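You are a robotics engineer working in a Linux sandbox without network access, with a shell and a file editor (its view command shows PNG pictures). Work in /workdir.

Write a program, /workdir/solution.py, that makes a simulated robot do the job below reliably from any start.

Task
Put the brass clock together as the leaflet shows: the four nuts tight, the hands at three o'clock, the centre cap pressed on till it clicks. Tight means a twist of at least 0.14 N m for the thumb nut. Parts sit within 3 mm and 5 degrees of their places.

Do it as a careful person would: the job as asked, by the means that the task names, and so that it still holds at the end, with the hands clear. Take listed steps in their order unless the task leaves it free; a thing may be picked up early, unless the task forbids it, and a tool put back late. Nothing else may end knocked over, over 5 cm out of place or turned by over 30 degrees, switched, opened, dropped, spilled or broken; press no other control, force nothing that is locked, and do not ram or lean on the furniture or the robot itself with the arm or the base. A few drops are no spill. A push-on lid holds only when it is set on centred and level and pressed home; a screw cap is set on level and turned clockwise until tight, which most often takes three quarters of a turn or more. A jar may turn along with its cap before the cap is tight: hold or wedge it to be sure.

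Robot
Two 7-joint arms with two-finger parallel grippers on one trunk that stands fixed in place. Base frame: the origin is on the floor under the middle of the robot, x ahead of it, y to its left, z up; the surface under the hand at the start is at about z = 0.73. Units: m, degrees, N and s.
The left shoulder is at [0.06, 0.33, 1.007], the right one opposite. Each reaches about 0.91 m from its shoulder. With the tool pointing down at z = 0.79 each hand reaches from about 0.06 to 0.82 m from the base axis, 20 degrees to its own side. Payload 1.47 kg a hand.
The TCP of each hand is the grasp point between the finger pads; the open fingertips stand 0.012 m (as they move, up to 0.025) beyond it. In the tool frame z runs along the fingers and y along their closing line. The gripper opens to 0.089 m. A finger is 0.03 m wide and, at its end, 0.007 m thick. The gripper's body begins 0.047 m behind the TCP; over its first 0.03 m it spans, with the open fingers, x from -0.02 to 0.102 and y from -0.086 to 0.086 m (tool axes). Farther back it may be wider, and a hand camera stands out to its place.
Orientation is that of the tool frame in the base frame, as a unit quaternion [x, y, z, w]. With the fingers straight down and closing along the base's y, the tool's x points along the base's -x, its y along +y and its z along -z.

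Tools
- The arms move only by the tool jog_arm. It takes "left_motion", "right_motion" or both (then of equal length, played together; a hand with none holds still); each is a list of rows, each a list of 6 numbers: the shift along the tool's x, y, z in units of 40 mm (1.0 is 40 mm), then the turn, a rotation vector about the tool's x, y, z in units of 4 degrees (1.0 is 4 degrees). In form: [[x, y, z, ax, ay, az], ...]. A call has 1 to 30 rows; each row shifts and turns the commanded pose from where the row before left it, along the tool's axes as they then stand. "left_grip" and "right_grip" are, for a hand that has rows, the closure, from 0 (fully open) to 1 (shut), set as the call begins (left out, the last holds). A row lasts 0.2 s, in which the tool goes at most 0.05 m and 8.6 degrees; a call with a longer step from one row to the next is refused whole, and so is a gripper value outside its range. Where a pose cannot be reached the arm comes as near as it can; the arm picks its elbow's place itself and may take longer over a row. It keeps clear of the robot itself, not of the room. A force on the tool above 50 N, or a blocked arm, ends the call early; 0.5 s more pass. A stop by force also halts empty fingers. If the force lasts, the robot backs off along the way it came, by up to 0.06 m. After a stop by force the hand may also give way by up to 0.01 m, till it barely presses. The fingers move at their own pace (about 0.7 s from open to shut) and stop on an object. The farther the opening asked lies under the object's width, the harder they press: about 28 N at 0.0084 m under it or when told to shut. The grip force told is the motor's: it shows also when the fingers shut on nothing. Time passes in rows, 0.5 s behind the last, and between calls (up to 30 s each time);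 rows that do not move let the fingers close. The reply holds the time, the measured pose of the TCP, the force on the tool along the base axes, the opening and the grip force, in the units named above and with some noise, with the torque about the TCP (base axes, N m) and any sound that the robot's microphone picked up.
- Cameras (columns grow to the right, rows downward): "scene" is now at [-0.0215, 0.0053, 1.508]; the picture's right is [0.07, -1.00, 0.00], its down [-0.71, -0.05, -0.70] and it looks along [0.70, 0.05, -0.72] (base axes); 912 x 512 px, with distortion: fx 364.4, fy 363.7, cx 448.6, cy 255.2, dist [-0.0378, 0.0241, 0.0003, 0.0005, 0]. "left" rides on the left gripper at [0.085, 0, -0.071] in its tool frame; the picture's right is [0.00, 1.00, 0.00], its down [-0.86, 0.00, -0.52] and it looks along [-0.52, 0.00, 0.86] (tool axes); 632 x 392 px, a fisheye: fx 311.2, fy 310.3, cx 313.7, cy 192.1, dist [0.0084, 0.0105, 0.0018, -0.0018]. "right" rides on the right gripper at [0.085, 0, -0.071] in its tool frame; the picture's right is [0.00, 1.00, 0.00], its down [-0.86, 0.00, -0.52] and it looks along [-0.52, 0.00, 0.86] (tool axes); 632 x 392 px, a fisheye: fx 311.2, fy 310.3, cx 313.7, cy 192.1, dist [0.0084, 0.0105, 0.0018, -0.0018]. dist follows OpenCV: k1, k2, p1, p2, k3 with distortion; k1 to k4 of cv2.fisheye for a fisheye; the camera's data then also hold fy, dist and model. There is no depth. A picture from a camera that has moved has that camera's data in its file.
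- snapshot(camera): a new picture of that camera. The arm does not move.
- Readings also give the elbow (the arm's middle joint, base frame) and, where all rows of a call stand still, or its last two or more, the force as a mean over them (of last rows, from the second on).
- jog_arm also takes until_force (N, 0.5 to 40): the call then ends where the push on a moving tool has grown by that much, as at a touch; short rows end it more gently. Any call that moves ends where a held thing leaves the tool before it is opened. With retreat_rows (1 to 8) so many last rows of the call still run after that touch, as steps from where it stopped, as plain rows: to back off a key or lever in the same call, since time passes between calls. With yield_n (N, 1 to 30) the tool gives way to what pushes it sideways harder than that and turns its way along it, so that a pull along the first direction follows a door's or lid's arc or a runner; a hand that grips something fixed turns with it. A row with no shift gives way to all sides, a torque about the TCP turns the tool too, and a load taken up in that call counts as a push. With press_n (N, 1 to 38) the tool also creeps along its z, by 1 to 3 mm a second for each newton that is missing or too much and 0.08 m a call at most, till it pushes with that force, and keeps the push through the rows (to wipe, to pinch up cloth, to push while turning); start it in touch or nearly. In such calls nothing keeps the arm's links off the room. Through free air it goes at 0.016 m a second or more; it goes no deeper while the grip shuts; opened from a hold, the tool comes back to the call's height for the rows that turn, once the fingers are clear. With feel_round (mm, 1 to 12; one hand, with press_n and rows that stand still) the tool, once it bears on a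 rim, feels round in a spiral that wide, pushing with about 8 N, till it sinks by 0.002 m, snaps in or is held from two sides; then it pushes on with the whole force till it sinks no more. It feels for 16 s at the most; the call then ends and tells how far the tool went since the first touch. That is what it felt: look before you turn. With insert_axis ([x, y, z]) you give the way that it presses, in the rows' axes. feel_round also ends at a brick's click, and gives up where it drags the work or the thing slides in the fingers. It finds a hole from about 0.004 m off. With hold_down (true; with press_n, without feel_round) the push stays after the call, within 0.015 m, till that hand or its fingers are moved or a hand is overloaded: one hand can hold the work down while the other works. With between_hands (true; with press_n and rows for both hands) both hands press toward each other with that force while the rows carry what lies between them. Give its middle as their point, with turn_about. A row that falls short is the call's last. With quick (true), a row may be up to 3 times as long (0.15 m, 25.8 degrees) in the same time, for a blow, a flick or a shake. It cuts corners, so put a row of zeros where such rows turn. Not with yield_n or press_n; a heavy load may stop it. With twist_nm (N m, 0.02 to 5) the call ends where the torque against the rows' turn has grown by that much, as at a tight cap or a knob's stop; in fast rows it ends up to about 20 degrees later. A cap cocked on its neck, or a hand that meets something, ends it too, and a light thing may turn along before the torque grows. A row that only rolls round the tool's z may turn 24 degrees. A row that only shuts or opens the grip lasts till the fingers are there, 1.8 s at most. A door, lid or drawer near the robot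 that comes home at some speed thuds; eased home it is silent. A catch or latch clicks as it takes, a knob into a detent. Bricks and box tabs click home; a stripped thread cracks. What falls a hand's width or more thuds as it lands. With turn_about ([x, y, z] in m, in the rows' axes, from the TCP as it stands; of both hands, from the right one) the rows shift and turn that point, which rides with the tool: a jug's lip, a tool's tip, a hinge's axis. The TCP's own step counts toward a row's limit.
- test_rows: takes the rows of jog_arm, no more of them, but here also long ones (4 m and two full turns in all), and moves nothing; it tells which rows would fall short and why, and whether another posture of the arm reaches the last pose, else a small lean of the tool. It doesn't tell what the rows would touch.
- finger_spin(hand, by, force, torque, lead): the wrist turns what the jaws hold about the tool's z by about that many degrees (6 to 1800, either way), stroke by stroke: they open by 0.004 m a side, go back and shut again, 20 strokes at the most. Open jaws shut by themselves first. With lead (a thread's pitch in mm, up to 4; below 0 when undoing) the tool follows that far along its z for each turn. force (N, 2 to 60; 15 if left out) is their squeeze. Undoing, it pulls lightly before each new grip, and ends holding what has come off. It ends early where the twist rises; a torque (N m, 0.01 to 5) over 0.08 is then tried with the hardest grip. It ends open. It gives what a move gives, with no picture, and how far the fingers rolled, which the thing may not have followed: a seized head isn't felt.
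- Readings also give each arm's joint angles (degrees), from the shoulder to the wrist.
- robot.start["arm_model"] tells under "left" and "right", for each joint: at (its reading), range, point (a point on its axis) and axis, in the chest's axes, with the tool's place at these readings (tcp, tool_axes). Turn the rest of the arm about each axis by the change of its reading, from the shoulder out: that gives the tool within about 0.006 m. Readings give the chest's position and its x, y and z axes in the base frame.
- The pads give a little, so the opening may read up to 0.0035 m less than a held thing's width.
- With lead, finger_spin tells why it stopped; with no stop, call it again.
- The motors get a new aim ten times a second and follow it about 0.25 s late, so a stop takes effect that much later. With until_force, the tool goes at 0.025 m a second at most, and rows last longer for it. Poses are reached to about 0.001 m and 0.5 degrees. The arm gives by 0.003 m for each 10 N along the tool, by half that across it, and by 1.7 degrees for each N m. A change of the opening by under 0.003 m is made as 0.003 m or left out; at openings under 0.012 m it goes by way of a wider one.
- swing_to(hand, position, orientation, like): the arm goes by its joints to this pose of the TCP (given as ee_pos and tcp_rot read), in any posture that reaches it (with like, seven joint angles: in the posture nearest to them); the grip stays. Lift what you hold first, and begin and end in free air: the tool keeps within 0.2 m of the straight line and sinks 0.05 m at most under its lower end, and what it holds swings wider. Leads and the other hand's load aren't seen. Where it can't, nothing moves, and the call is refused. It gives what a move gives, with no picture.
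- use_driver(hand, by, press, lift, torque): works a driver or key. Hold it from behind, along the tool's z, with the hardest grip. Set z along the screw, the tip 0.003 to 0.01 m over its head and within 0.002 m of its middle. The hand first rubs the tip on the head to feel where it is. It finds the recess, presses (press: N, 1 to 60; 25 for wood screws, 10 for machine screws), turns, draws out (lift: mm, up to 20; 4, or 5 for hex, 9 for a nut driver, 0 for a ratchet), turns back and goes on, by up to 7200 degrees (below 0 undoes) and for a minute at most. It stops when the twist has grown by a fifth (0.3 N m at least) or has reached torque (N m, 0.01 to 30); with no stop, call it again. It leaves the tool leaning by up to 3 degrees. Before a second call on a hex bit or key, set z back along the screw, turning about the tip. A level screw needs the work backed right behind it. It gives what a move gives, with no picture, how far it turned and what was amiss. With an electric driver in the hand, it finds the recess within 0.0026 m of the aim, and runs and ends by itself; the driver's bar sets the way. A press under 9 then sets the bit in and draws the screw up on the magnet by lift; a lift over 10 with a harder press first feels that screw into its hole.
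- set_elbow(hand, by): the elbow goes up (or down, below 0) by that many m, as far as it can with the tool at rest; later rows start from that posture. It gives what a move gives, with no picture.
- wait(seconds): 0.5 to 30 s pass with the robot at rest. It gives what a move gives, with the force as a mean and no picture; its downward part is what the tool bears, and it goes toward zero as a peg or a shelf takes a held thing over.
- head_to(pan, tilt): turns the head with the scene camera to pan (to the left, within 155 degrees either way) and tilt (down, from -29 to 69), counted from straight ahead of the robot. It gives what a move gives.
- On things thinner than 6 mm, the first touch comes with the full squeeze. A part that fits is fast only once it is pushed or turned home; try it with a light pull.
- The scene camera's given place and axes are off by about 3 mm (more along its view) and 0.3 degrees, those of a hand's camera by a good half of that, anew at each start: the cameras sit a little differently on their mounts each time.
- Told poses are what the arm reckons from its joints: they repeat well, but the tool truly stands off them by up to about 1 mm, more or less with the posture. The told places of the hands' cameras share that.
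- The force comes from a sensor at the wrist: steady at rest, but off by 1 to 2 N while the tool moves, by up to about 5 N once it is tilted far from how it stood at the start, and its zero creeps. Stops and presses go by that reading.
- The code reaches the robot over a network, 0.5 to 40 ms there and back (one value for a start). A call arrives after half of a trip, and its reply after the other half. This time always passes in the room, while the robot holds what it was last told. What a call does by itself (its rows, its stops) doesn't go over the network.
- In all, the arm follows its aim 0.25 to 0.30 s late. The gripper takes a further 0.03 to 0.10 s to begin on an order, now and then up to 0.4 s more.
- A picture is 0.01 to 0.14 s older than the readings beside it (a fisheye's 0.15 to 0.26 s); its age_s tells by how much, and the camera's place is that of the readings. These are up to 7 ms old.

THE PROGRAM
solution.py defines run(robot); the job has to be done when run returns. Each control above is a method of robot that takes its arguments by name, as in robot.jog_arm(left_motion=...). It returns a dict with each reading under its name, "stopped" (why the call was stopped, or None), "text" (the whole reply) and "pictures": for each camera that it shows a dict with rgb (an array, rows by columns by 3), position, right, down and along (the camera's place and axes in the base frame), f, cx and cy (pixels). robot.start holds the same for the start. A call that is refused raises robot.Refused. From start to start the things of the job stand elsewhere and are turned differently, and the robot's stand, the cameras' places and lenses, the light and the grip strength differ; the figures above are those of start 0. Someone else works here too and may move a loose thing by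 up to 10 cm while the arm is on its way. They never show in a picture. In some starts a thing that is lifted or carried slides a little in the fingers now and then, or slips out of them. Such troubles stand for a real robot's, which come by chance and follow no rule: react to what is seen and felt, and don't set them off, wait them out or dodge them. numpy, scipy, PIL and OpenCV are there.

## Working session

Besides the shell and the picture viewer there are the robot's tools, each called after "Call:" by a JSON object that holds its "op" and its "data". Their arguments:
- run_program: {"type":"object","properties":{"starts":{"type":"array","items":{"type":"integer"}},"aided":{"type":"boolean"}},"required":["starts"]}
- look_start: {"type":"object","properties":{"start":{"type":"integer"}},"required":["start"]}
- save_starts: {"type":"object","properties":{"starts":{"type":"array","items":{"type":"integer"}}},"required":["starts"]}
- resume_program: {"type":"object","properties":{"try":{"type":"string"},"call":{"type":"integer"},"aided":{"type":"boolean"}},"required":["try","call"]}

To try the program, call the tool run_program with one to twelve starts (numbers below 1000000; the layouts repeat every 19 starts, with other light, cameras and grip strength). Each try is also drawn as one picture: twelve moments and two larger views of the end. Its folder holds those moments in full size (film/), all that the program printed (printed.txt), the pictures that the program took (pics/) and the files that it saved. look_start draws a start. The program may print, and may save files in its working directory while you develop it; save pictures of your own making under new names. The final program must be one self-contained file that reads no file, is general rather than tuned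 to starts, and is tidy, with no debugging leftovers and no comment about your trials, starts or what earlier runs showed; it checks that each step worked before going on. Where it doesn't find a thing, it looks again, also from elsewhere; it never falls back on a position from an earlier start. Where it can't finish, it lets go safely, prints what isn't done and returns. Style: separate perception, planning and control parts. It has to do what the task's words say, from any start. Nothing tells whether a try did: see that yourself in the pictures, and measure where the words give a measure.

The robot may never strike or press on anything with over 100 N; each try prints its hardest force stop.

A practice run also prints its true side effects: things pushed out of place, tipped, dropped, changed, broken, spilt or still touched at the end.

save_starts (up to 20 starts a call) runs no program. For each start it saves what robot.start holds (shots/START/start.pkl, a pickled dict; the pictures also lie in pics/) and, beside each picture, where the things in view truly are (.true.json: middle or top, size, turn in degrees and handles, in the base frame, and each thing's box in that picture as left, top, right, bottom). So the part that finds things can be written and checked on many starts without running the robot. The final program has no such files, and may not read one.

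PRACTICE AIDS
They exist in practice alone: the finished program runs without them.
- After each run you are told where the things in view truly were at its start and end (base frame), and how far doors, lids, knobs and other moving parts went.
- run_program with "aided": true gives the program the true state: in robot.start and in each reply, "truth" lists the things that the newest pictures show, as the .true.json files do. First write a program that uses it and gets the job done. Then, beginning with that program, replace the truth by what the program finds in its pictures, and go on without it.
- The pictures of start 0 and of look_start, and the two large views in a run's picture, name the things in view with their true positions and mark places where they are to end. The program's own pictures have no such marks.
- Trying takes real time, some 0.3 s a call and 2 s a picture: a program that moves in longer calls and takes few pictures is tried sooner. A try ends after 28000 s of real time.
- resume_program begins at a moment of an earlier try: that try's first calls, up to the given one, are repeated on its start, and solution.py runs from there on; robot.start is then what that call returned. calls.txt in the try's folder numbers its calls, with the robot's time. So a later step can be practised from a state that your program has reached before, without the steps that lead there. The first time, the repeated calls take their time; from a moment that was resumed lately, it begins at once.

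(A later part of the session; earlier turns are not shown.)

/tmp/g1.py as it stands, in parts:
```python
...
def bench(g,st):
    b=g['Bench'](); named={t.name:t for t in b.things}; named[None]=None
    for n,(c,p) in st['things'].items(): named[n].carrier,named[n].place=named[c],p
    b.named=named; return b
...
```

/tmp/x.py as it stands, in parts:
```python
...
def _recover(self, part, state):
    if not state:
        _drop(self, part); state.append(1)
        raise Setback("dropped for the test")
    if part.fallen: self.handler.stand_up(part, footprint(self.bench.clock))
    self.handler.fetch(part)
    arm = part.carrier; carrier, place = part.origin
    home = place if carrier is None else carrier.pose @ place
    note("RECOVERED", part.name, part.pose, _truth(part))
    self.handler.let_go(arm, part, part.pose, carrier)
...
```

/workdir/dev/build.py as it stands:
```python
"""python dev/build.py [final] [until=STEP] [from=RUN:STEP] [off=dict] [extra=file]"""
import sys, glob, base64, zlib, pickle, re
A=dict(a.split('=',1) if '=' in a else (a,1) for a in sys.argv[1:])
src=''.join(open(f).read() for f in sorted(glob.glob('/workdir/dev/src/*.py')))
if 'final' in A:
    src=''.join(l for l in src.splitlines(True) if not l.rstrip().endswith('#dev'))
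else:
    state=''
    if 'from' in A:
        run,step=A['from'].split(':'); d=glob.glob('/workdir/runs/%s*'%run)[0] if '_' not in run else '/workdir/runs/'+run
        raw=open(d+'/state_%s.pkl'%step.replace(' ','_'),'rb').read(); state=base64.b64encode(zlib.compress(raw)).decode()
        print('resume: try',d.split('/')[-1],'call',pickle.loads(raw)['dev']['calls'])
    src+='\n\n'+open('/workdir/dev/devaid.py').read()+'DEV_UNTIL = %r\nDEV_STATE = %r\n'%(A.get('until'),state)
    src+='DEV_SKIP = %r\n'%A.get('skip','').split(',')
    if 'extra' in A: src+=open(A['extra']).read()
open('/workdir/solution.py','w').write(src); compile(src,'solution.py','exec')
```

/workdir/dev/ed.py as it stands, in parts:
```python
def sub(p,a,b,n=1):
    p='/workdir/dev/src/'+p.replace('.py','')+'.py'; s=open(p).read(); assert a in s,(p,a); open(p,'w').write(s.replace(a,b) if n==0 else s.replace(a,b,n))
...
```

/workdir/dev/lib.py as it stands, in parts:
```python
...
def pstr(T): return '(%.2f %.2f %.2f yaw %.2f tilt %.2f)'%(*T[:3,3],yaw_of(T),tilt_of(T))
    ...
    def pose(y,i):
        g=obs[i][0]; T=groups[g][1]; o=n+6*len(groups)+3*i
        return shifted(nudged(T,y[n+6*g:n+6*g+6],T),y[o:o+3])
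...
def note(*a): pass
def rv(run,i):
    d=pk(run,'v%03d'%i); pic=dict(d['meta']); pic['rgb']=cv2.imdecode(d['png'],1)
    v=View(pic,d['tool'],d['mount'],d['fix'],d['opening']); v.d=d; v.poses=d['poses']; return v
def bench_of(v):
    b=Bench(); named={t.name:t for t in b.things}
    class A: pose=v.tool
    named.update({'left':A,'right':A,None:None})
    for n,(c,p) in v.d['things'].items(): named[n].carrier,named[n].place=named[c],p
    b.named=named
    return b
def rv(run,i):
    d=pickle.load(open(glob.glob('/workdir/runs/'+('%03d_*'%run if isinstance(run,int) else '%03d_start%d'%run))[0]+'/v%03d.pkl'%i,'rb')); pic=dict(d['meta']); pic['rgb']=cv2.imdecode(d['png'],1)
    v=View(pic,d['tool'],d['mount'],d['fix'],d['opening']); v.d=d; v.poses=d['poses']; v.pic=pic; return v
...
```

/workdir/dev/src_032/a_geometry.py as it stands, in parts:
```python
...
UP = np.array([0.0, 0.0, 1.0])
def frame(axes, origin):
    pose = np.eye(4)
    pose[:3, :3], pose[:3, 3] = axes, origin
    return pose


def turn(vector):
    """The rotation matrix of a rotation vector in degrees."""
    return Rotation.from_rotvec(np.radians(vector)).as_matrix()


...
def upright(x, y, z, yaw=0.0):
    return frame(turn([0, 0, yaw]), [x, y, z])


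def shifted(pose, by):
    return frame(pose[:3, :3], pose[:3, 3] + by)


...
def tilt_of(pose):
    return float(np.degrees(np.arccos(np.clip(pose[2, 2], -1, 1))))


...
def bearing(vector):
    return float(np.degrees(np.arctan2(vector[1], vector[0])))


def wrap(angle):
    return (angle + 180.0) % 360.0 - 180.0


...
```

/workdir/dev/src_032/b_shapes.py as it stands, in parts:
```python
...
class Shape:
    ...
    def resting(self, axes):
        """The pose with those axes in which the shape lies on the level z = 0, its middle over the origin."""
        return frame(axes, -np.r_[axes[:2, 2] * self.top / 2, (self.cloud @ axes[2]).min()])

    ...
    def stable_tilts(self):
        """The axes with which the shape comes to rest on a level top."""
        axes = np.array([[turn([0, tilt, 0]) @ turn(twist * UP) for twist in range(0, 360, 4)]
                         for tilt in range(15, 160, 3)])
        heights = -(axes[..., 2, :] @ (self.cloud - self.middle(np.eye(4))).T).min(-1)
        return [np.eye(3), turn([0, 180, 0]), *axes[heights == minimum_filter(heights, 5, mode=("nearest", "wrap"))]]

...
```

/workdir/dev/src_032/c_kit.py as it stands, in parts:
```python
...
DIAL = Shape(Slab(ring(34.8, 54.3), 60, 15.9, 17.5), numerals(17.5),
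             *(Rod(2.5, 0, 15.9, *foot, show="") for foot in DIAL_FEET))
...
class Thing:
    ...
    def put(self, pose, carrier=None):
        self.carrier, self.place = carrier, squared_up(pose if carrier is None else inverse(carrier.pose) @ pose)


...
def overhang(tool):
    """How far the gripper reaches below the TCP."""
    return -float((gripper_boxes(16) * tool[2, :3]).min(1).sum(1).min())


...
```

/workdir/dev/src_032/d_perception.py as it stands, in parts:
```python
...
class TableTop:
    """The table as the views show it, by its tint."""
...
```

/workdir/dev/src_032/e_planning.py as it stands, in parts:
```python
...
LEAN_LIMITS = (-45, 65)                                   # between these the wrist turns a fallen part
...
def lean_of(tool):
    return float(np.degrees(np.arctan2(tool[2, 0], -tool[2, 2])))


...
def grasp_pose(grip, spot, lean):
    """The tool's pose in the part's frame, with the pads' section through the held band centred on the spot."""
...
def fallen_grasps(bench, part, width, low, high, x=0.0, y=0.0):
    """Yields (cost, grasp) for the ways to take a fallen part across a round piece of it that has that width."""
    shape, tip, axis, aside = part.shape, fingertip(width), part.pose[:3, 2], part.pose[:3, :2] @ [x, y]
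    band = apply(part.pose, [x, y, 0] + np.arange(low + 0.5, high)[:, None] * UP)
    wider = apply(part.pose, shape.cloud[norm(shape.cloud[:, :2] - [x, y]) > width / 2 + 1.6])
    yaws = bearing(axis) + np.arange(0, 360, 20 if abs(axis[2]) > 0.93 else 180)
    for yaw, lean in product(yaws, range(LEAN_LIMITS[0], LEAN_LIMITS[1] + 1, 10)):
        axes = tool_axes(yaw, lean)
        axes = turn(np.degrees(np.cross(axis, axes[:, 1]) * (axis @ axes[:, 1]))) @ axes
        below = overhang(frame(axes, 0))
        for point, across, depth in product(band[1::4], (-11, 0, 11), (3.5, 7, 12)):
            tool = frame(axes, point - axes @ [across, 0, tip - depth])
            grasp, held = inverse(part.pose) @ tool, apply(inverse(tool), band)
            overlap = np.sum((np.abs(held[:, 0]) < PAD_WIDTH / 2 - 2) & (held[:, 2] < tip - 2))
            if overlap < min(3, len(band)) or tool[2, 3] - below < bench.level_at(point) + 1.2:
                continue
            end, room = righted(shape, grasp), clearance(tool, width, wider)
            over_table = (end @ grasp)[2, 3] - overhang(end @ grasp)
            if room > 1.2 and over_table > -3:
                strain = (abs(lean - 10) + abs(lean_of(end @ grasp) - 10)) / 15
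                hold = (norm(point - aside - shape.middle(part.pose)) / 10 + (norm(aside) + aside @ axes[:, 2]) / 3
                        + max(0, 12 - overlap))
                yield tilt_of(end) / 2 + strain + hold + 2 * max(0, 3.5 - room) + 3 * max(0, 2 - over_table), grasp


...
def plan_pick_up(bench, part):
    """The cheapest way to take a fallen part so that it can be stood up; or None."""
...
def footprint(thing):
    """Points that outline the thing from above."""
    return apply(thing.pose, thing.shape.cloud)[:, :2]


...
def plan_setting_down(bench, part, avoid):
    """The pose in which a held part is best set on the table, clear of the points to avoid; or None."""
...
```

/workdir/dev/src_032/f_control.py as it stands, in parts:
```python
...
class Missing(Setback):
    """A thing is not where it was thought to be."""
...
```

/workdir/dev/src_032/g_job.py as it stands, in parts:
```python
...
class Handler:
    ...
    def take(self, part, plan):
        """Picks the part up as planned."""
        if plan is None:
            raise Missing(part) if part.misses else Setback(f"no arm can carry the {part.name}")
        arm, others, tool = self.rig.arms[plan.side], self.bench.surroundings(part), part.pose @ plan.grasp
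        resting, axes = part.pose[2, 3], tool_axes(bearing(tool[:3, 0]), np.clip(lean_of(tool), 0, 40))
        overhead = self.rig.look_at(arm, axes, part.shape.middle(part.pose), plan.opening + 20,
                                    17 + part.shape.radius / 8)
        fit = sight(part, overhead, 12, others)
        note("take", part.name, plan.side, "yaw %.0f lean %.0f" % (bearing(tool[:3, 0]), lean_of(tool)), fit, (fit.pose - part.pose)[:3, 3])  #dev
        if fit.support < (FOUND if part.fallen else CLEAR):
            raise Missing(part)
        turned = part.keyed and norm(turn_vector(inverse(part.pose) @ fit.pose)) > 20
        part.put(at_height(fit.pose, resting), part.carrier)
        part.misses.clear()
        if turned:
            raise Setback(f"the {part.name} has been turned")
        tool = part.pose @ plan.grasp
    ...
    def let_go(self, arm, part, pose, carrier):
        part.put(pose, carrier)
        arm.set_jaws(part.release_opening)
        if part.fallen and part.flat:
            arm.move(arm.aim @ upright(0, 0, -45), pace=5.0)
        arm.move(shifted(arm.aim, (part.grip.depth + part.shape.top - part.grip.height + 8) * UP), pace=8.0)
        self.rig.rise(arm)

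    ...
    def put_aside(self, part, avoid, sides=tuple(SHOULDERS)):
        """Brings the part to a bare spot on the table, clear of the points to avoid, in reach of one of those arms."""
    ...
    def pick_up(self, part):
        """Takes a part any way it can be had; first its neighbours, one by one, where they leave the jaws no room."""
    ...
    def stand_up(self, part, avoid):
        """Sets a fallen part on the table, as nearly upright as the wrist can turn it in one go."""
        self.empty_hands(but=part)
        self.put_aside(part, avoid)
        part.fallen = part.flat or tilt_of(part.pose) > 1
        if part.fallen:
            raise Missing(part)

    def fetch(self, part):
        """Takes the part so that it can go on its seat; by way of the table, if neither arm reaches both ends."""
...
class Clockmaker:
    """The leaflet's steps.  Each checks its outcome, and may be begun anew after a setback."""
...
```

Call:
{"op": "run_program", "data": {"starts": [205,207,208]}}

```text
start 205: the program ran to its end; ended at 1566 s after 712 calls; force stops 0; side effects: none; picture: runs/032_start205/film.png
truly, at the start (base frame, m): clock back plate middle [0.793, 0.053, 0.783], turned -89.0 degrees; spring barrel middle [0.753, 0.381, 0.767], turned -112.0 degrees; escape wheel middle [0.633, 0.334, 0.767], turned -112.0 degrees; clock anchor middle [0.666, 0.414, 0.767], turned -112.0 degrees; large clock wheel middle [0.717, 0.294, 0.767], turned -112.0 degrees; medium clock wheel middle [0.684, 0.215, 0.767], turned -112.0 degrees; hour wheel middle [0.602, 0.26, 0.752], turned -112.0 degrees; clock pillar middle [0.639, -0.084, 0.767], turned -93.0 degrees; clock pillar middle [0.636, -0.129, 0.767], turned -93.0 degrees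; clock pillar middle [0.634, -0.174, 0.767], turned -93.0 degrees; clock pillar middle [0.632, -0.219, 0.767], turned -93.0 degrees; hour hand middle [0.61, -0.267, 0.748], turned -93.0 degrees; minute hand middle [0.614, -0.309, 0.748], turned -93.0 degrees; clock front plate middle [0.827, -0.14, 0.752], turned -88.0 degrees; clock dial middle [0.876, -0.31, 0.739], turned -87.0 degrees; thumb nut middle [0.581, -0.082, 0.75], turned -93.0 degrees
truly, at the end (base frame, m): clock back plate middle [0.623, 0.034, 0.783], turned -98.0 degrees; spring barrel middle [0.587, 0.057, 0.769], turned -137.0 degrees; escape wheel middle [0.647, 0.021, 0.769], turned -136.0 degrees; clock anchor middle [0.659, 0.048, 0.769], turned -112.0 degrees; large clock wheel middle [0.615, 0.035, 0.769], turned -133.0 degrees; medium clock wheel middle [0.624, 0.004, 0.769], turned -163.0 degrees; hour wheel middle [0.615, 0.035, 0.803], turned -78.0 degrees; clock pillar middle [0.669, -0.031, 0.769], turned -89.0 degrees; clock pillar middle [0.562, 0.101, 0.769], turned -76.0 degrees; clock pillar middle [0.546, -0.014, 0.769], turned -75.0 degrees; hour hand middle [0.613, 0.02, 0.815], turned 171.0 degrees; minute hand middle [0.636, 0.032, 0.823], turned -98.0 degrees; clock front plate middle [0.623, 0.033, 0.796], turned -98.0 degrees; clock dial middle [0.615, 0.035, 0.8], turned -98.0 degrees; thumb nut middle [0.685, 0.084, 0.801], turned -98.0 degrees; thumb nut middle [0.669, -0.031, 0.801], turned -114.0 degrees
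The clock is together.

start 207: the program ran to its end; ended at 1676 s after 750 calls; force stops 0; side effects: none; picture: runs/032_start207/film.png
truly, at the start (base frame, m): clock back plate middle [0.758, 0.033, 0.783], turned -93.0 degrees; spring barrel middle [0.698, 0.401, 0.767], turned -68.0 degrees; escape wheel middle [0.645, 0.283, 0.767], turned -68.0 degrees; clock anchor middle [0.613, 0.363, 0.767], turned -68.0 degrees; large clock wheel middle [0.734, 0.312, 0.767], turned -68.0 degrees; medium clock wheel middle [0.765, 0.234, 0.767], turned -68.0 degrees; hour wheel middle [0.675, 0.208, 0.752], turned -68.0 degrees; clock pillar middle [0.649, -0.118, 0.767], turned -98.0 degrees; clock pillar middle [0.643, -0.162, 0.767], turned -98.0 degrees; clock pillar middle [0.638, -0.207, 0.767], turned -98.0 degrees; clock pillar middle [0.632, -0.251, 0.767], turned -98.0 degrees; hour hand middle [0.605, -0.297, 0.748], turned -98.0 degrees; minute hand middle [0.606, -0.339, 0.748], turned -98.0 degrees; clock front plate middle [0.812, -0.138, 0.752], turned -88.0 degrees; clock dial middle [0.815, -0.324, 0.739], turned -73.0 degrees; thumb nut middle [0.592, -0.11, 0.75], turned -98.0 degrees
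truly, at the end (base frame, m): clock back plate middle [0.614, 0.018, 0.783], turned -89.0 degrees; spring barrel middle [0.576, 0.035, 0.769], turned -99.0 degrees; escape wheel middle [0.64, 0.009, 0.769], turned -92.0 degrees; clock anchor middle [0.649, 0.038, 0.769], turned -105.0 degrees; large clock wheel middle [0.607, 0.018, 0.769], turned -93.0 degrees; medium clock wheel middle [0.62, -0.012, 0.769], turned -106.0 degrees; hour wheel middle [0.607, 0.018, 0.803], turned -19.0 degrees; clock pillar middle [0.668, 0.077, 0.769], turned -86.0 degrees; clock pillar middle [0.67, -0.039, 0.769], turned -85.0 degrees; clock pillar middle [0.544, 0.075, 0.769], turned -63.0 degrees; clock pillar middle [0.546, -0.042, 0.769], turned -77.0 degrees; hour hand middle [0.607, 0.003, 0.815], turned -179.0 degrees; minute hand middle [0.628, 0.018, 0.823], turned -90.0 degrees; clock front plate middle [0.614, 0.018, 0.796], turned -89.0 degrees; clock dial middle [0.607, 0.018, 0.8], turned -89.0 degrees; thumb nut middle [0.668, 0.077, 0.801], turned -117.0 degrees
Setback: what the left hand held has slipped out
The clock is together.

start 208: the program ran to its end; ended at 1577 s after 704 calls; force stops 0; side effects: none; picture: runs/032_start208/film.png
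truly, at the start (base frame, m): clock back plate middle [0.724, 0.044, 0.783], turned -75.0 degrees; spring barrel middle [0.699, 0.424, 0.767], turned -80.0 degrees; escape wheel middle [0.624, 0.319, 0.767], turned -80.0 degrees; clock anchor middle [0.608, 0.405, 0.767], turned -80.0 degrees; large clock wheel middle [0.716, 0.331, 0.767], turned -80.0 degrees; medium clock wheel middle [0.732, 0.247, 0.767], turned -80.0 degrees; hour wheel middle [0.638, 0.24, 0.752], turned -80.0 degrees; clock pillar middle [0.664, -0.104, 0.767], turned -95.0 degrees; clock pillar middle [0.66, -0.149, 0.767], turned -95.0 degrees; clock pillar middle [0.656, -0.194, 0.767], turned -95.0 degrees; clock pillar middle [0.652, -0.239, 0.767], turned -95.0 degrees; hour hand middle [0.628, -0.286, 0.748], turned -95.0 degrees; minute hand middle [0.631, -0.327, 0.748], turned -95.0 degrees; clock front plate middle [0.797, -0.14, 0.752], turned -90.0 degrees; clock dial middle [0.785, -0.335, 0.739], turned -84.0 degrees; thumb nut middle [0.606, -0.099, 0.75], turned -95.0 degrees
truly, at the end (base frame, m): clock back plate middle [0.614, 0.018, 0.783], turned -86.0 degrees; spring barrel middle [0.574, 0.034, 0.769], turned -117.0 degrees; escape wheel middle [0.641, 0.011, 0.769], turned -95.0 degrees; clock anchor middle [0.647, 0.04, 0.769], turned -104.0 degrees; large clock wheel middle [0.606, 0.018, 0.769], turned -97.0 degrees; medium clock wheel middle [0.621, -0.011, 0.769], turned -111.0 degrees; hour wheel middle [0.607, 0.017, 0.803], turned -24.0 degrees; clock pillar middle [0.665, 0.079, 0.769], turned -81.0 degrees; clock pillar middle [0.672, -0.036, 0.769], turned -77.0 degrees; clock pillar middle [0.541, 0.072, 0.769], turned -76.0 degrees; clock pillar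 middle [0.548, -0.044, 0.769], turned -78.0 degrees; hour hand middle [0.607, 0.003, 0.815], turned -177.0 degrees; minute hand middle [0.628, 0.019, 0.823], turned -86.0 degrees; clock front plate middle [0.614, 0.018, 0.796], turned -86.0 degrees; clock dial middle [0.607, 0.018, 0.8], turned -86.0 degrees; thumb nut middle [0.665, 0.08, 0.801], turned -104.0 degrees
The clock is together.
```

```bash
cd /workdir; grep -v "^c[0-9]* v[0-9]*   \(clock\|in hand\|sink\)" runs/032_start207/notes.txt | grep -A14 -B6 "SETBACK" | cut -c1-220; grep -h "carry\|^c[0-9]* v[0-9]* take" runs/032_start205/notes.txt | cut -c1-200 | head -60; grep -c FEEL runs/032_*/notes.txt; grep -h "hold" runs/032_*/notes.txt | awk '{d=$4-$6; if (d>0.1) print}' | cut -c1-160
```

```text
c122 v21   hold 0.74 unmoved 0.71 ref 0.77 66 [0.03 0.04 0.01] [-0.01 0.42 -0.00]
c131 v22   seated 0.68 101 (0.04 0.17 0.67 yaw -0.00)
c131 v22 == done put on the escape wheel t=206
c134 v23 take barrel left yaw 7 lean -0 (698.59 401.00 743.99 yaw 21.65) s0.87 n186 [-0.78 -0.64 -0.01]
c142 v24   gripped w 9.7 off [0.25 -0.37 0.23] F [-0.20 -0.80 -0.20] (698.76 401.77 743.92 yaw 21.65) s0.83 n116 moved [0.16 0.77 -0.08]
c142 v24   carry [27.00 27.00 27.00 27.00 41.00 41.00 41.00 41.00 41.00 41.00 41.00 41.00 41.00 41.00 48.00 68.00 88.00 108.00 108.00 108.00 108.00 108.00]
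c144 v24 SETBACK what the left hand held has slipped out
c145 v24 LOST barrel (667.38 305.36 784.95 yaw 11.98 tilt 0.3)
c166 v29 find barrel (542.23 345.10 730.00 yaw -0.00) s0.06 n200 (681.62 348.38 744.00 yaw -0.00) s0.78 n182 (667.38 305.36 744.00 yaw 0.00) s0.00 n0 was (667.38 305.36 730.00 yaw 11.98)
c175 v32   examined barrel (681.04 348.30 744.27 yaw -0.00 tilt 0.2) s0.88 n584 middle [681.12 348.29 766.72] heading -5
c184 v35   examined barrel (681.16 348.11 744.23 yaw 50.00 tilt 0.3) s0.87 n585 middle [681.07 348.22 766.68] heading 129
c184 v35   found barrel (681.16 348.11 744.00 yaw 50.00)
c187 v36 take barrel left yaw 5 lean 0 (681.10 348.12 744.12 yaw 50.00) s0.88 n187 [-0.06 0.00 0.12]
c195 v37   gripped w 9.2 off [-0.17 -0.75 0.26] F [-0.20 -0.10 -0.20] (681.15 349.29 743.93 yaw 50.00) s0.84 n115 moved [0.06 1.17 -0.07]
c195 v37   carry [41.00 41.00 41.00 41.00 41.00 41.00 41.00 41.00 41.00 41.00 41.00 41.00 51.00 71.00 88.00 108.00 108.00 108.00 108.00]
c199 v38   hold 0.86 unmoved 0.83 ref 0.84 115 [-0.03 -0.01 -0.07] [-0.12 0.14 -0.00]
c203 v39   hold 0.89 unmoved 0.88 ref 0.84 115 [0.00 -0.00 -0.00] [-0.03 0.24 -0.00]
c212 v40   seated 0.90 181 (0.45 0.13 0.72 yaw -0.00)
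c212 v40 == done put on the barrel t=359
c215 v41 take large wheel left yaw -8 lean -0 (733.92 312.80 744.11 yaw 21.65) s0.89 n159 [-0.51 -0.53 0.11]
c223 v42   gripped w 9.7 off [-0.03 -0.65 -0.11] F [0.00 -0.10 -0.20] (734.11 313.86 743.95 yaw 21.65) s0.78 n93 moved [0.18 1.06 -0.05]
c30 v6 take cap right yaw 30 lean 0 (674.59 -29.59 729.99 yaw -0.00) s0.90 n49 [2.76 -0.97 -0.01]
c38 v7   carry [22.00 22.00 22.00 22.00 22.00 22.00]
c50 v8 take back plate left yaw -14 lean 24 (785.11 52.17 746.26 yaw 0.57) s0.85 n859 [0.24 0.18 0.26]
c82 v13 take anchor left yaw -23 lean -0 (668.00 416.05 743.95 yaw -112.68) s0.89 n176 [1.65 1.02 -0.05]
c90 v14   carry [27.00 27.00 27.00 41.00 61.00 61.00 61.00 61.00 61.00 61.00 61.00 61.00 61.00 61.00 74.00 74.00 74.00 74.00 74.00 74.00 74.00]
c110 v18 take escape wheel left yaw 7 lean -0 (633.28 333.23 743.95 yaw -22.51) s0.74 n100 [0.13 -1.70 -0.05]
c118 v19   carry [27.00 27.00 27.00 27.00 32.00 32.00 47.00 47.00 47.00 47.00 47.00 48.00 68.00 88.00 108.00 108.00 108.00 108.00]
c138 v23 take barrel left yaw 7 lean -0 (753.72 380.48 743.94 yaw -22.51) s0.91 n186 [0.77 -1.90 -0.06]
c146 v24   carry [27.00 27.00 27.00 41.00 61.00 61.00 61.00 61.00 61.00 61.00 61.00 61.00 61.00 61.00 61.00 74.00 88.00 108.00 108.00 108.00 108.00]
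c166 v28 take large wheel left yaw -8 lean -0 (717.16 292.78 744.01 yaw -22.51) s0.94 n159 [0.59 -1.84 0.01]
c174 v29   carry [27.00 27.00 47.00 61.00 61.00 61.00 61.00 61.00 61.00 68.00 88.00 108.00 108.00 108.00 108.00 108.00]
c195 v33 take medium wheel left yaw -8 lean -0 (684.48 214.39 743.97 yaw -22.51) s0.86 n139 [0.46 -1.71 -0.03]
c203 v34   carry [27.00 27.00 27.00 28.00 48.00 68.00 88.00 108.00 108.00 108.00 108.00 108.00 108.00]
c223 v38 take pillar 1 left yaw -33 lean 6 (638.55 -85.26 743.98 yaw -2.85) s0.97 n72 [0.40 0.13 -0.02]
c231 v39   carry [27.00 34.00 54.00 74.00 74.00 74.00 74.00 74.00 74.00 74.00 74.00]
c253 v43 take pillar 2 right yaw 12 lean -0 (636.33 -129.94 743.98 yaw -2.85) s1.00 n73 [0.42 0.39 -0.02]
c261 v44   carry [28.00 28.00 35.00 55.00 75.00 75.00 75.00 75.00]
c281 v48 take pillar 3 right yaw 12 lean -0 (633.97 -174.84 743.98 yaw -2.85) s0.99 n73 [0.30 0.44 -0.02]
c289 v49   carry [27.00 27.00 27.00 27.00 27.00 27.00 29.00 29.00 49.00 49.00 63.00 63.00 63.00 74.00 74.00 74.00 74.00]
c309 v53 take pillar 4 right yaw 12 lean -0 (631.83 -219.89 743.95 yaw -2.85) s0.95 n73 [0.39 0.34 -0.05]
c317 v54   carry [27.00 27.00 27.00 27.00 27.00 29.00 29.00 29.00 34.00 54.00 74.00 74.00 74.00 74.00]
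c359 v61 take front plate right yaw 45 lean 29 (819.22 -140.24 748.01 yaw 2.17) s0.99 n560 [-1.87 1.19 0.01]
c367 v62   carry [14.00 14.00 14.00 30.00 50.00 70.00 70.00 84.00 104.00 104.00 104.00 104.00 104.00 104.00 104.00 104.00]
c390 v66 take nut 1 left yaw -33 lean 0 (580.67 -82.31 743.98 yaw -2.85) s0.90 n73 [0.45 0.20 -0.02]
c398 v67   carry [15.00 26.00 46.00 66.00 66.00 66.00 66.00 66.00 73.00 73.00 73.00 75.00]
c430 v71 take nut 2 right yaw 27 lean -0 (578.29 -127.35 743.94 yaw -2.85) s0.90 n73 [0.31 0.10 -0.06]
c438 v72   carry [16.00 16.00 16.00 34.00 54.00 74.00 74.00 74.00 76.00]
c467 v76 take nut 3 right yaw 27 lean -0 (575.95 -172.37 743.95 yaw -2.85) s0.93 n73 [0.20 0.03 -0.05]
c475 v77   carry [16.00 16.00 16.00 16.00 16.00 34.00 54.00 70.00 70.00 70.00 70.00 70.00 74.00 74.00 74.00 76.00]
c504 v81 take nut 4 right yaw 12 lean -0 (573.89 -217.14 743.94 yaw -2.85) s0.89 n73 [0.39 0.21 -0.06]
c512 v82   carry [16.00 16.00 16.00 16.00 16.00 16.00 29.00 49.00 69.00 74.00 74.00 74.00 75.00]
c541 v86 take dial right yaw 18 lean 30 (875.80 -310.62 729.60 yaw 2.89) s0.97 n370 [-2.31 1.19 -0.40]
c549 v87   carry [16.00 16.00 16.00 16.00 16.00 26.00 26.00 26.00 26.00 34.00 54.00 74.00 94.00 94.00 94.00 102.00 122.00 122.00 122.00 122.00 122.00 122.00 122.00 122.00]
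c571 v91 take hour wheel left yaw -8 lean -0 (602.82 258.97 743.97 yaw -22.51) s0.93 n109 [0.23 -2.24 -0.03]
c579 v92   carry [27.00 27.00 27.00 27.00 27.00 40.00 60.00 80.00 80.00 92.00 108.00 108.00 108.00 108.00]
c601 v96 take hour hand right yaw -3 lean -0 (594.31 -267.11 744.01 yaw -2.80) s0.92 n83 [-0.26 -0.16 0.01]
c609 v97   carry [27.00 27.00 27.00 27.00 27.00 27.00 27.00 27.00 27.00 27.00 40.00 60.00 80.00 80.00 86.00 106.00 108.00 108.00 108.00 108.00]
c635 v102 take minute hand right yaw -3 lean -0 (592.06 -308.00 744.00 yaw -2.75) s0.94 n109 [-0.47 -0.10 0.00]
c643 v103   carry [27.00 27.00 27.00 27.00 27.00 27.00 27.00 27.00 27.00 27.00 39.00 59.00 79.00 82.00 85.00 105.00 108.00 108.00 108.00 108.00]
c666 v108 take cap right yaw 0 lean 0 (709.16 -79.63 730.00 yaw -15.00) s0.70 n50 [-0.84 0.37 -0.00]
c674 v109   carry [63.00 83.00 94.00 94.00 94.00 105.00 122.00 122.00 122.00 122.00]
runs/032_start205/notes.txt:1
runs/032_start207/notes.txt:1
runs/032_start208/notes.txt:2
c321 v55   hold 0.89 unmoved 0.17 ref 0.91 57 [0.03 -0.06 -3.32] [-0.15 0.31 -0.00]
c613 v98   hold 0.93 unmoved 0.68 ref 0.92 69 [0.03 0.07 0.13] [-0.04 -0.78 25.02]
c314 v58   hold 0.98 unmoved 0.81 ref 0.78 57 [-0.04 0.13 0.06] [0.40 0.59 0.00]
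c318 v59   hold 0.95 unmoved 0.79 ref 0.78 59 [0.03 0.16 0.10] [0.54 0.50 0.00]
c342 v63   hold 0.93 unmoved 0.79 ref 0.86 59 [-0.03 0.14 0.07] [0.47 0.24 -0.00]
c346 v64   hold 0.93 unmoved 0.81 ref 0.86 58 [0.02 0.11 0.10] [0.45 0.21 -0.00]
c717 v121   hold 0.74 unmoved 0.59 ref 0.72 39 [0.02 0.02 0.27] [-0.03 -2.40 -0.00]
c123 v20   hold 0.70 unmoved 0.44 ref 0.69 64 [-0.03 -0.02 0.80] [0.05 -0.49 -0.00]
c127 v21   hold 0.73 unmoved 0.41 ref 0.69 64 [-0.04 -0.03 0.85] [0.04 -0.22 -0.00]
c334 v57   hold 0.91 unmoved 0.72 ref 0.83 54 [0.00 0.02 0.48] [0.07 1.00 -0.00]
c617 v99   hold 0.84 unmoved 0.68 ref 0.88 77 [-0.04 -0.11 0.37] [-0.04 -2.57 0.29]
c675 v110   hold 0.69 unmoved 0.53 ref 0.50 32 [0.01 0.01 0.19] [0.02 -2.46 -0.00]
```

View /workdir/runs/032_start207/film.png

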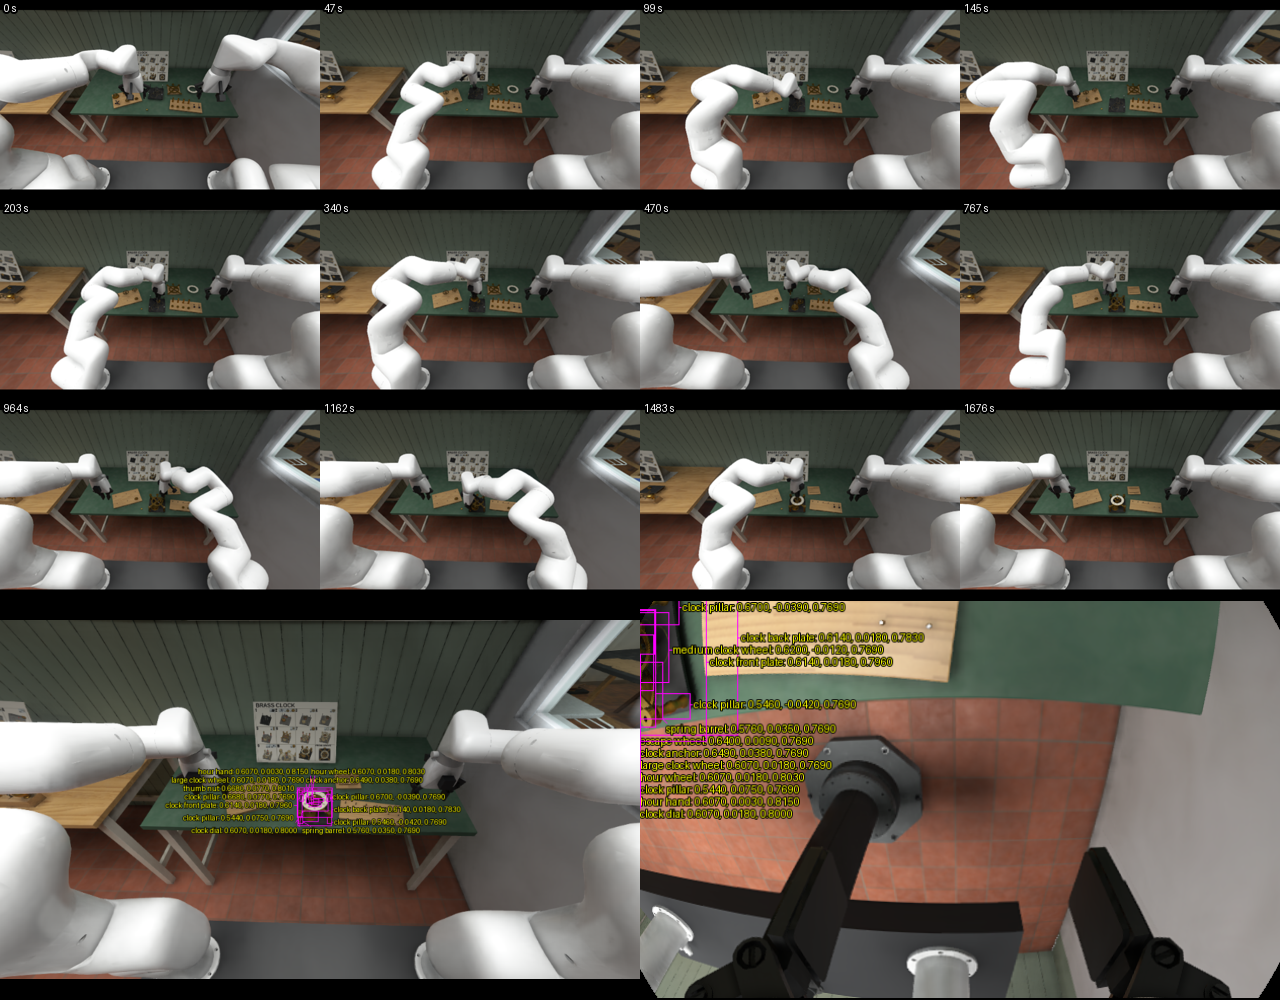

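```bash
cd /workdir && cat > dev/x_flip.py <<'EOF'
# flip test without assembly: each part is turned upside down, and must be got back upright
_steps = Clockmaker.steps
_righted, _ways, _tilt_of = righted, pick_up_ways, tilt_of
def _truth(part): return [(np.round(1000 * np.array(t["centre"])).tolist(), t["yaw"], t["tilt"]) for t in DEV.get("truth") or [] if part.name.rstrip(" 1234") in t["name"]]
def _wronged(shape, grasp):
    lean = lean_of(grasp)
    return shape.resting(turn((np.clip(wrap(lean + 180), *LEAN_LIMITS) - lean) * grasp[:3, 1]))
def _wrong_ways(bench, part):
    if part.shape is DIAL:
        return [(0, grasp_pose(part.grip, spot, 36) @ upright(0, 0, 0, 180), part.grip.width) for spot in part.grip.spots]
    return [(cost + 90 - tilt_of(_wronged(part.shape, grasp)), grasp, width) for cost, grasp, width in _ways(bench, part)]
def _flip(self, part, state):
    global righted, pick_up_ways
    note("STATE", part.name, part.pose, _truth(part))
    if tilt_of(part.pose) > 150 and part.misses: state["down"] = True
    if not state.get("down") and state.get("n", 0) < 3:
        state["n"] = state.get("n", 0) + 1
        righted, pick_up_ways = _wronged, _wrong_ways
        try:
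            if not isinstance(part.carrier, Arm): self.handler.pick_up(part)
            part.fallen = True
            self.handler.put_aside(part, footprint(self.bench.clock))
        finally:
            righted, pick_up_ways = _righted, _ways
        note("FLIPPED", part.name, part.pose)
        raise Missing(part)
    if part.fallen: self.handler.stand_up(part, footprint(self.bench.clock))
    self.handler.fetch(part)
    arm = part.carrier; carrier, place = part.origin
    note("RECOVERED", part.name, part.pose, _truth(part))
    self.handler.let_go(arm, part, part.pose, carrier)
def _test_steps(self):
    named = {t.name: t for t in self.bench.things}
    return _steps(self)[:5] + [("flip %d %s" % (i, n), partial(_flip, self, named[n], {})) for i, n in enumerate(NAMES)]
Clockmaker.steps = _test_steps
_attempt = Clockmaker.attempt
TRIES = 8
def _going_on(self, step):
    if not _attempt(self, step):
        note("GAVE UP")
        _attempt(self, self.clear_away)
    return True
Clockmaker.attempt = _going_on
EOF
(echo "NAMES = ['cap','dial','hour hand','nut 4','hour wheel']"; cat dev/x_flip.py) > /tmp/x.py; python dev/build.py extra=/tmp/x.py
cat > /tmp/pl2.py <<'EOF'
exec(open('/workdir/dev/lib.py').read())
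NAMES=[]
DEV={}
exec(open('/workdir/dev/x_flip.py').read())
import time
run=(32,207)
v=rv(run,13); b=bench_of(v); b.table=TableTop([rv(run,i) for i in range(3)])
righted, pick_up_ways = _wronged, _wrong_ways
for name in ['cap','dial','hour hand','nut 4','hour wheel']:
    p=b.named[name]; t=time.time(); pl=plan_pick_up(b,p); print(name,pstr(p.pose),time.time()-t)
    if pl:
        T=p.pose@pl.grasp; print('   ',pl.side,pl.width,pl.opening,'yaw %.0f lean %.0f'%(bearing(T[:3,0]),lean_of(T)),T[:3,3])
        class A: pose=T; side=pl.side
        old=p.carrier,p.place
        p.girth=pl.width; p.fallen=True; p.put(p.pose,A); g=plan_setting_down(b,p,footprint(b.clock)); print('   ',g is not None and pstr(g)); p.carrier,p.place=old
EOF
python /tmp/pl2.py
```

```text
cap (570.00 150.00 730.00 yaw 15.00 tilt 0.00) 0.664569616317749
    left 14 24 yaw -20 lean -5 [582.09 145.6  760.36]
    (572.58 144.46 736.35 yaw -30.00 tilt 70.00)
dial (814.77 -323.49 730.00 yaw 17.36 tilt 0.00) 0.03018355369567871
    right 21.4 31.4 yaw 107 lean -36 [ 772.3  -332.42  771.42]
    (722.22 -438.30 786.64 yaw -165.00 tilt 101.00)
hour hand (587.03 -294.46 744.00 yaw -7.34 tilt 0.00) 0.4082057476043701
    right 14 24 yaw -13 lean 5 [ 595.86 -296.45  772.28]
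    (641.66 -437.66 757.27 yaw -120.00 tilt 50.00)
nut 4 (569.92 -243.35 744.00 yaw -7.34 tilt 0.00) 0.7362303733825684
    right 22 32 yaw -13 lean -5 [ 582.16 -246.11  773.67]
    (710.56 -264.06 738.60 yaw 90.00 tilt 70.00)
hour wheel (675.95 209.96 744.00 yaw 21.65 tilt 0.00) 1.3208224773406982
    left 12 22 yaw -19 lean -5 [688.1  205.73 778.36]
    (595.58 195.17 743.10 yaw 0.00 tilt 70.00)
```

```bash
cd /workdir && cat > /tmp/pl3.py <<'EOF'
exec(open('/workdir/dev/lib.py').read())
import time
run=(32,207)
v=rv(run,13); b=bench_of(v); b.table=TableTop([rv(run,i) for i in range(3)])
for name in ['cap','dial','hour hand','minute hand','nut 4','hour wheel']:
  p=b.named[name]; old=p.carrier,p.place
  print(name,[round(tilt_of(frame(a,0))) for a in p.shape.stable_tilts()][:12])
  for tilt in (180,90):
   for yaw in (0,90):
    p.fallen=True; p.put(upright(640,-450,730,yaw)@p.shape.resting(turn([0,tilt,0])))
    t=time.time(); pl=plan_pick_up(b,p)
    if pl:
        T=p.pose@pl.grasp
        class A: pose=T; side=pl.side
        p.girth=pl.width; p.put(p.pose,A); g=plan_setting_down(b,p,footprint(b.clock)); print('   ',tilt,yaw,pl.side,pl.width,pl.opening,'yaw %.0f lean %.0f'%(bearing(T[:3,0]),lean_of(T)),'->',g is not None and pstr(g), 'lean %.0f'%lean_of(g@pl.grasp), 'tool over table %.1f'%((g@pl.grasp)[2,3]-overhang(g@pl.grasp)-730))
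    else: print('   ',tilt,yaw,None)
  p.carrier,p.place=old
EOF
python /tmp/pl3.py
```

```text
cap [0, 180, 15, 15, 15, 15, 15, 15, 15, 15, 15, 15]
    180 0 right 14 24 yaw -20 lean -5 -> (652.58 -484.46 740.20 yaw -135.00 tilt 110.00) lean 65 tool over table 3.2
    180 90 right 14 24 yaw -10 lean -5 -> (662.09 -474.26 740.20 yaw 150.00 tilt 110.00) lean 65 tool over table 3.2
    90 0 right 14 24 yaw 0 lean 5 -> (631.62 -497.19 733.45 yaw -120.00 tilt 30.00) lean 65 tool over table 3.1
    90 90 right 14 24 yaw 90 lean 5 -> (670.84 -476.86 733.45 yaw -105.00 tilt 30.00) lean 65 tool over table 3.1
dial [0, 180, 15, 15, 15, 159, 159, 159, 159, 159, 159, 159]
    180 0 right 5.0 15.0 yaw 0 lean 65 -> (692.13 -432.06 775.59 yaw 75.00 tilt 70.00) lean -45 tool over table 60.7
    180 90 right 5.0 15.0 yaw -10 lean 65 -> (690.72 -431.81 775.59 yaw -15.00 tilt 70.00) lean -45 tool over table 59.7
    90 0 right 5.0 15.0 yaw 0 lean -5 -> (719.23 -432.89 746.11 yaw 75.00 tilt 20.00) lean 65 tool over table 1.2
    90 90 right 5.0 15.0 yaw 90 lean -5 -> (688.50 -442.59 746.11 yaw 60.00 tilt 20.00) lean 65 tool over table 1.2
hour hand [0, 180, 15, 15, 15, 15, 15, 15, 15, 90, 90, 90]
    180 0 right 14 24 yaw 0 lean -15 -> (689.04 -423.57 765.90 yaw 75.00 tilt 100.00) lean 65 tool over table 10.6
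    180 90 right 14 24 yaw 90 lean -15 -> (689.04 -423.57 765.90 yaw 75.00 tilt 100.00) lean 65 tool over table 10.6
    90 0 right 14 24 yaw 0 lean -15 -> (639.37 -449.83 735.88 yaw -15.00 tilt 10.00) lean 65 tool over table 2.3
    90 90 right 14 24 yaw 90 lean -15 -> (639.37 -449.83 735.88 yaw -15.00 tilt 10.00) lean 65 tool over table 2.3
minute hand [0, 180, 15, 15, 15, 15, 15, 15, 15, 90, 90, 90]
    180 0 right 14 24 yaw 0 lean -15 -> (650.96 -446.43 778.87 yaw -105.00 tilt 100.00) lean 65 tool over table 23.6
    180 90 right 14 24 yaw 90 lean -15 -> (650.96 -446.43 778.87 yaw -105.00 tilt 100.00) lean 65 tool over table 23.6
    90 0 right 14 24 yaw 0 lean -15 -> (649.37 -449.83 738.17 yaw -15.00 tilt 10.00) lean 65 tool over table 4.5
    90 90 right 14 24 yaw 90 lean -15 -> (649.37 -449.83 738.17 yaw -15.00 tilt 10.00) lean 65 tool over table 4.5
nut 4 [0, 180, 15, 15, 15, 15, 15, 15, 15, 15, 15, 15]
    180 0 right 22 32 yaw -20 lean -5 -> (681.04 -484.12 743.97 yaw -120.00 tilt 110.00) lean 65 tool over table 7.2
    180 90 right 22 32 yaw -10 lean -5 -> (672.04 -474.39 743.93 yaw 150.00 tilt 110.00) lean 65 tool over table 7.2
    90 0 right 22 32 yaw 0 lean -5 -> (680.56 -487.90 732.39 yaw -105.00 tilt 20.00) lean 65 tool over table 1.4
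    90 90 right 22 32 yaw 90 lean -5 -> (720.00 -367.83 732.39 yaw -90.00 tilt 20.00) lean 65 tool over table 1.4
hour wheel [0, 180, 15, 15, 15, 15, 15, 15, 15, 15, 15, 15]
    180 0 right 30.6 40.6 yaw -20 lean -5 -> (691.28 -472.74 746.20 yaw -120.00 tilt 110.00) lean 65 tool over table 9.1
    180 90 right 30.6 40.6 yaw -10 lean -5 -> (690.64 -472.65 746.16 yaw 165.00 tilt 110.00) lean 65 tool over table 9.1
    90 0 right 12 22 yaw 0 lean -15 -> (610.35 -488.68 731.05 yaw -105.00 tilt 10.00) lean 65 tool over table 9.2
    90 90 right 12 22 yaw 90 lean -15 -> (690.35 -478.68 731.05 yaw -105.00 tilt 10.00) lean 65 tool over table 9.2
```

```bash
cd /workdir && python - <<'EOF'
exec(open('/workdir/dev/ed.py').read())
sub('e_planning.py','product(band[1::4], (-11, 0, 11), (3.5, 7, 12))','product(band if part.flat else band[1::4], (-11, 0, 11), (3.5, 7, 12))')
EOF
time python /tmp/pl3.py
```

```text
cap [0, 180, 15, 15, 15, 15, 15, 15, 15, 15, 15, 15]
    180 0 right 14 24 yaw -20 lean -5 -> (633.98 -448.94 740.20 yaw -30.00 tilt 110.00) lean 65 tool over table 2.8
    180 90 right 14 24 yaw -10 lean -5 -> (662.09 -474.26 740.20 yaw 150.00 tilt 110.00) lean 65 tool over table 2.8
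    90 0 right 14 24 yaw 0 lean 5 -> (631.62 -497.19 733.45 yaw -120.00 tilt 30.00) lean 65 tool over table 2.2
    90 90 right 14 24 yaw 90 lean 5 -> (670.84 -476.86 733.45 yaw -105.00 tilt 30.00) lean 65 tool over table 2.2
dial [0, 180, 15, 15, 15, 159, 159, 159, 159, 159, 159, 159]
    180 0 right 5.0 15.0 yaw 0 lean 65 -> (692.13 -432.06 775.59 yaw 75.00 tilt 70.00) lean -45 tool over table 60.3
    180 90 right 5.0 15.0 yaw -10 lean 65 -> (690.72 -431.81 775.59 yaw -15.00 tilt 70.00) lean -45 tool over table 59.4
    90 0 right 5.0 15.0 yaw 0 lean -5 -> (719.23 -432.89 746.11 yaw 75.00 tilt 20.00) lean 65 tool over table 2.2
    90 90 right 5.0 15.0 yaw 90 lean -5 -> (719.23 -432.89 746.11 yaw 75.00 tilt 20.00) lean 65 tool over table 2.2
hour hand [0, 180, 15, 15, 15, 15, 15, 15, 15, 90, 90, 90]
    180 0 right 14 24 yaw 0 lean -15 -> (689.04 -423.57 765.90 yaw 75.00 tilt 100.00) lean 65 tool over table 10.6
    180 90 right 14 24 yaw -70 lean 55 -> (642.12 -446.97 763.23 yaw -105.00 tilt 80.00) lean -45 tool over table 3.5
    90 0 right 14 24 yaw 0 lean -15 -> (639.37 -449.83 735.88 yaw -15.00 tilt 10.00) lean 65 tool over table 3.2
    90 90 right 14 24 yaw 90 lean -15 -> (639.37 -449.83 735.88 yaw -15.00 tilt 10.00) lean 65 tool over table 3.2
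minute hand [0, 180, 15, 15, 15, 15, 15, 15, 15, 90, 90, 90]
    180 0 right 14 24 yaw 0 lean -15 -> (650.96 -446.43 778.87 yaw -105.00 tilt 100.00) lean 65 tool over table 23.6
    180 90 right 14 24 yaw -70 lean 55 -> (651.26 -446.53 775.74 yaw -90.00 tilt 80.00) lean -45 tool over table 16.1
    90 0 right 14 24 yaw 0 lean -15 -> (649.37 -449.83 738.17 yaw -15.00 tilt 10.00) lean 65 tool over table 4.0
    90 90 right 14 24 yaw 90 lean -15 -> (649.37 -449.83 738.17 yaw -15.00 tilt 10.00) lean 65 tool over table 5.5
nut 4 [0, 180, 15, 15, 15, 15, 15, 15, 15, 15, 15, 15]
    180 0 right 22 32 yaw -20 lean -5 -> (681.04 -484.12 743.97 yaw -120.00 tilt 110.00) lean 65 tool over table 6.9
    180 90 right 22 32 yaw -10 lean -5 -> (672.04 -474.39 743.93 yaw 150.00 tilt 110.00) lean 65 tool over table 6.9
    90 0 right 22 32 yaw 0 lean -5 -> (680.56 -487.90 732.39 yaw -105.00 tilt 20.00) lean 65 tool over table 2.4
    90 90 right 22 32 yaw 90 lean -5 -> (720.00 -367.83 732.39 yaw -90.00 tilt 20.00) lean 65 tool over table 2.4
hour wheel [0, 180, 15, 15, 15, 15, 15, 15, 15, 15, 15, 15]
    180 0 right 30.6 40.6 yaw -60 lean -25 -> (634.45 -455.55 745.30 yaw -15.00 tilt 90.00) lean 65 tool over table 0.0
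    180 90 right 30.6 40.6 yaw 30 lean -25 -> (634.45 -455.55 745.30 yaw -15.00 tilt 90.00) lean 65 tool over table 0.0
    90 0 right 12 22 yaw 0 lean -15 -> (620.35 -488.68 731.05 yaw -105.00 tilt 10.00) lean 65 tool over table 10.2
    90 90 right 12 22 yaw 90 lean -15 -> (690.35 -478.68 731.05 yaw -105.00 tilt 10.00) lean 65 tool over table 10.2
real	1m30.716s
user	1m28.673s
sys	0m0.308s
```

```bash
cd /workdir && python - <<'EOF'
s=open('dev/x_flip.py').read()
s=s.replace('''    return shape.resting(turn((np.clip(wrap(lean + 180), *LEAN_LIMITS) - lean) * grasp[:3, 1]))
''','''    end = shape.resting(turn((np.clip(wrap(lean + 180), -45, 65 if shape is DIAL else 88) - lean) * grasp[:3, 1]))
    return shifted(end, max(0.0, overhang(end @ grasp) + 4 - (end @ grasp)[2, 3]) * UP)
''')
open('dev/x_flip.py','w').write(s)
EOF
python /tmp/pl2.py; (echo "NAMES = ['cap','nut 4','dial','hour hand']"; cat dev/x_flip.py) > /tmp/x.py; python dev/build.py extra=/tmp/x.py
```

```text
cap (570.00 150.00 730.00 yaw 15.00 tilt 0.00) 2.977588176727295
    right 14 24 yaw 160 lean -35 [566.66 151.21 760.75]
    (565.12 148.14 803.22 yaw -165.00 tilt 123.00)
dial (814.77 -323.49 730.00 yaw 17.36 tilt 0.00) 0.03196549415588379
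    right 21.4 31.4 yaw 107 lean -36 [ 772.3  -332.42  771.42]
    (722.22 -438.30 786.64 yaw -165.00 tilt 101.00)
hour hand (587.03 -294.46 744.00 yaw -7.34 tilt 0.00) 1.5081932544708252
    right 14 24 yaw 7 lean 65 [ 571.96 -296.39  769.72]
    (641.78 -436.96 765.99 yaw -135.00 tilt 110.00)
nut 4 (569.92 -243.35 744.00 yaw -7.34 tilt 0.00) 3.1058692932128906
    right 22 32 yaw 7 lean -35 [ 573.33 -242.92  776.58]
    (700.03 -254.67 804.32 yaw 75.00 tilt 123.00)
hour wheel (675.95 209.96 744.00 yaw 21.65 tilt 0.00) 5.041218042373657
    left 12 22 yaw -119 lean -45 [672.18 203.24 782.76]
    (595.24 202.35 810.25 yaw 165.00 tilt 133.00)
```

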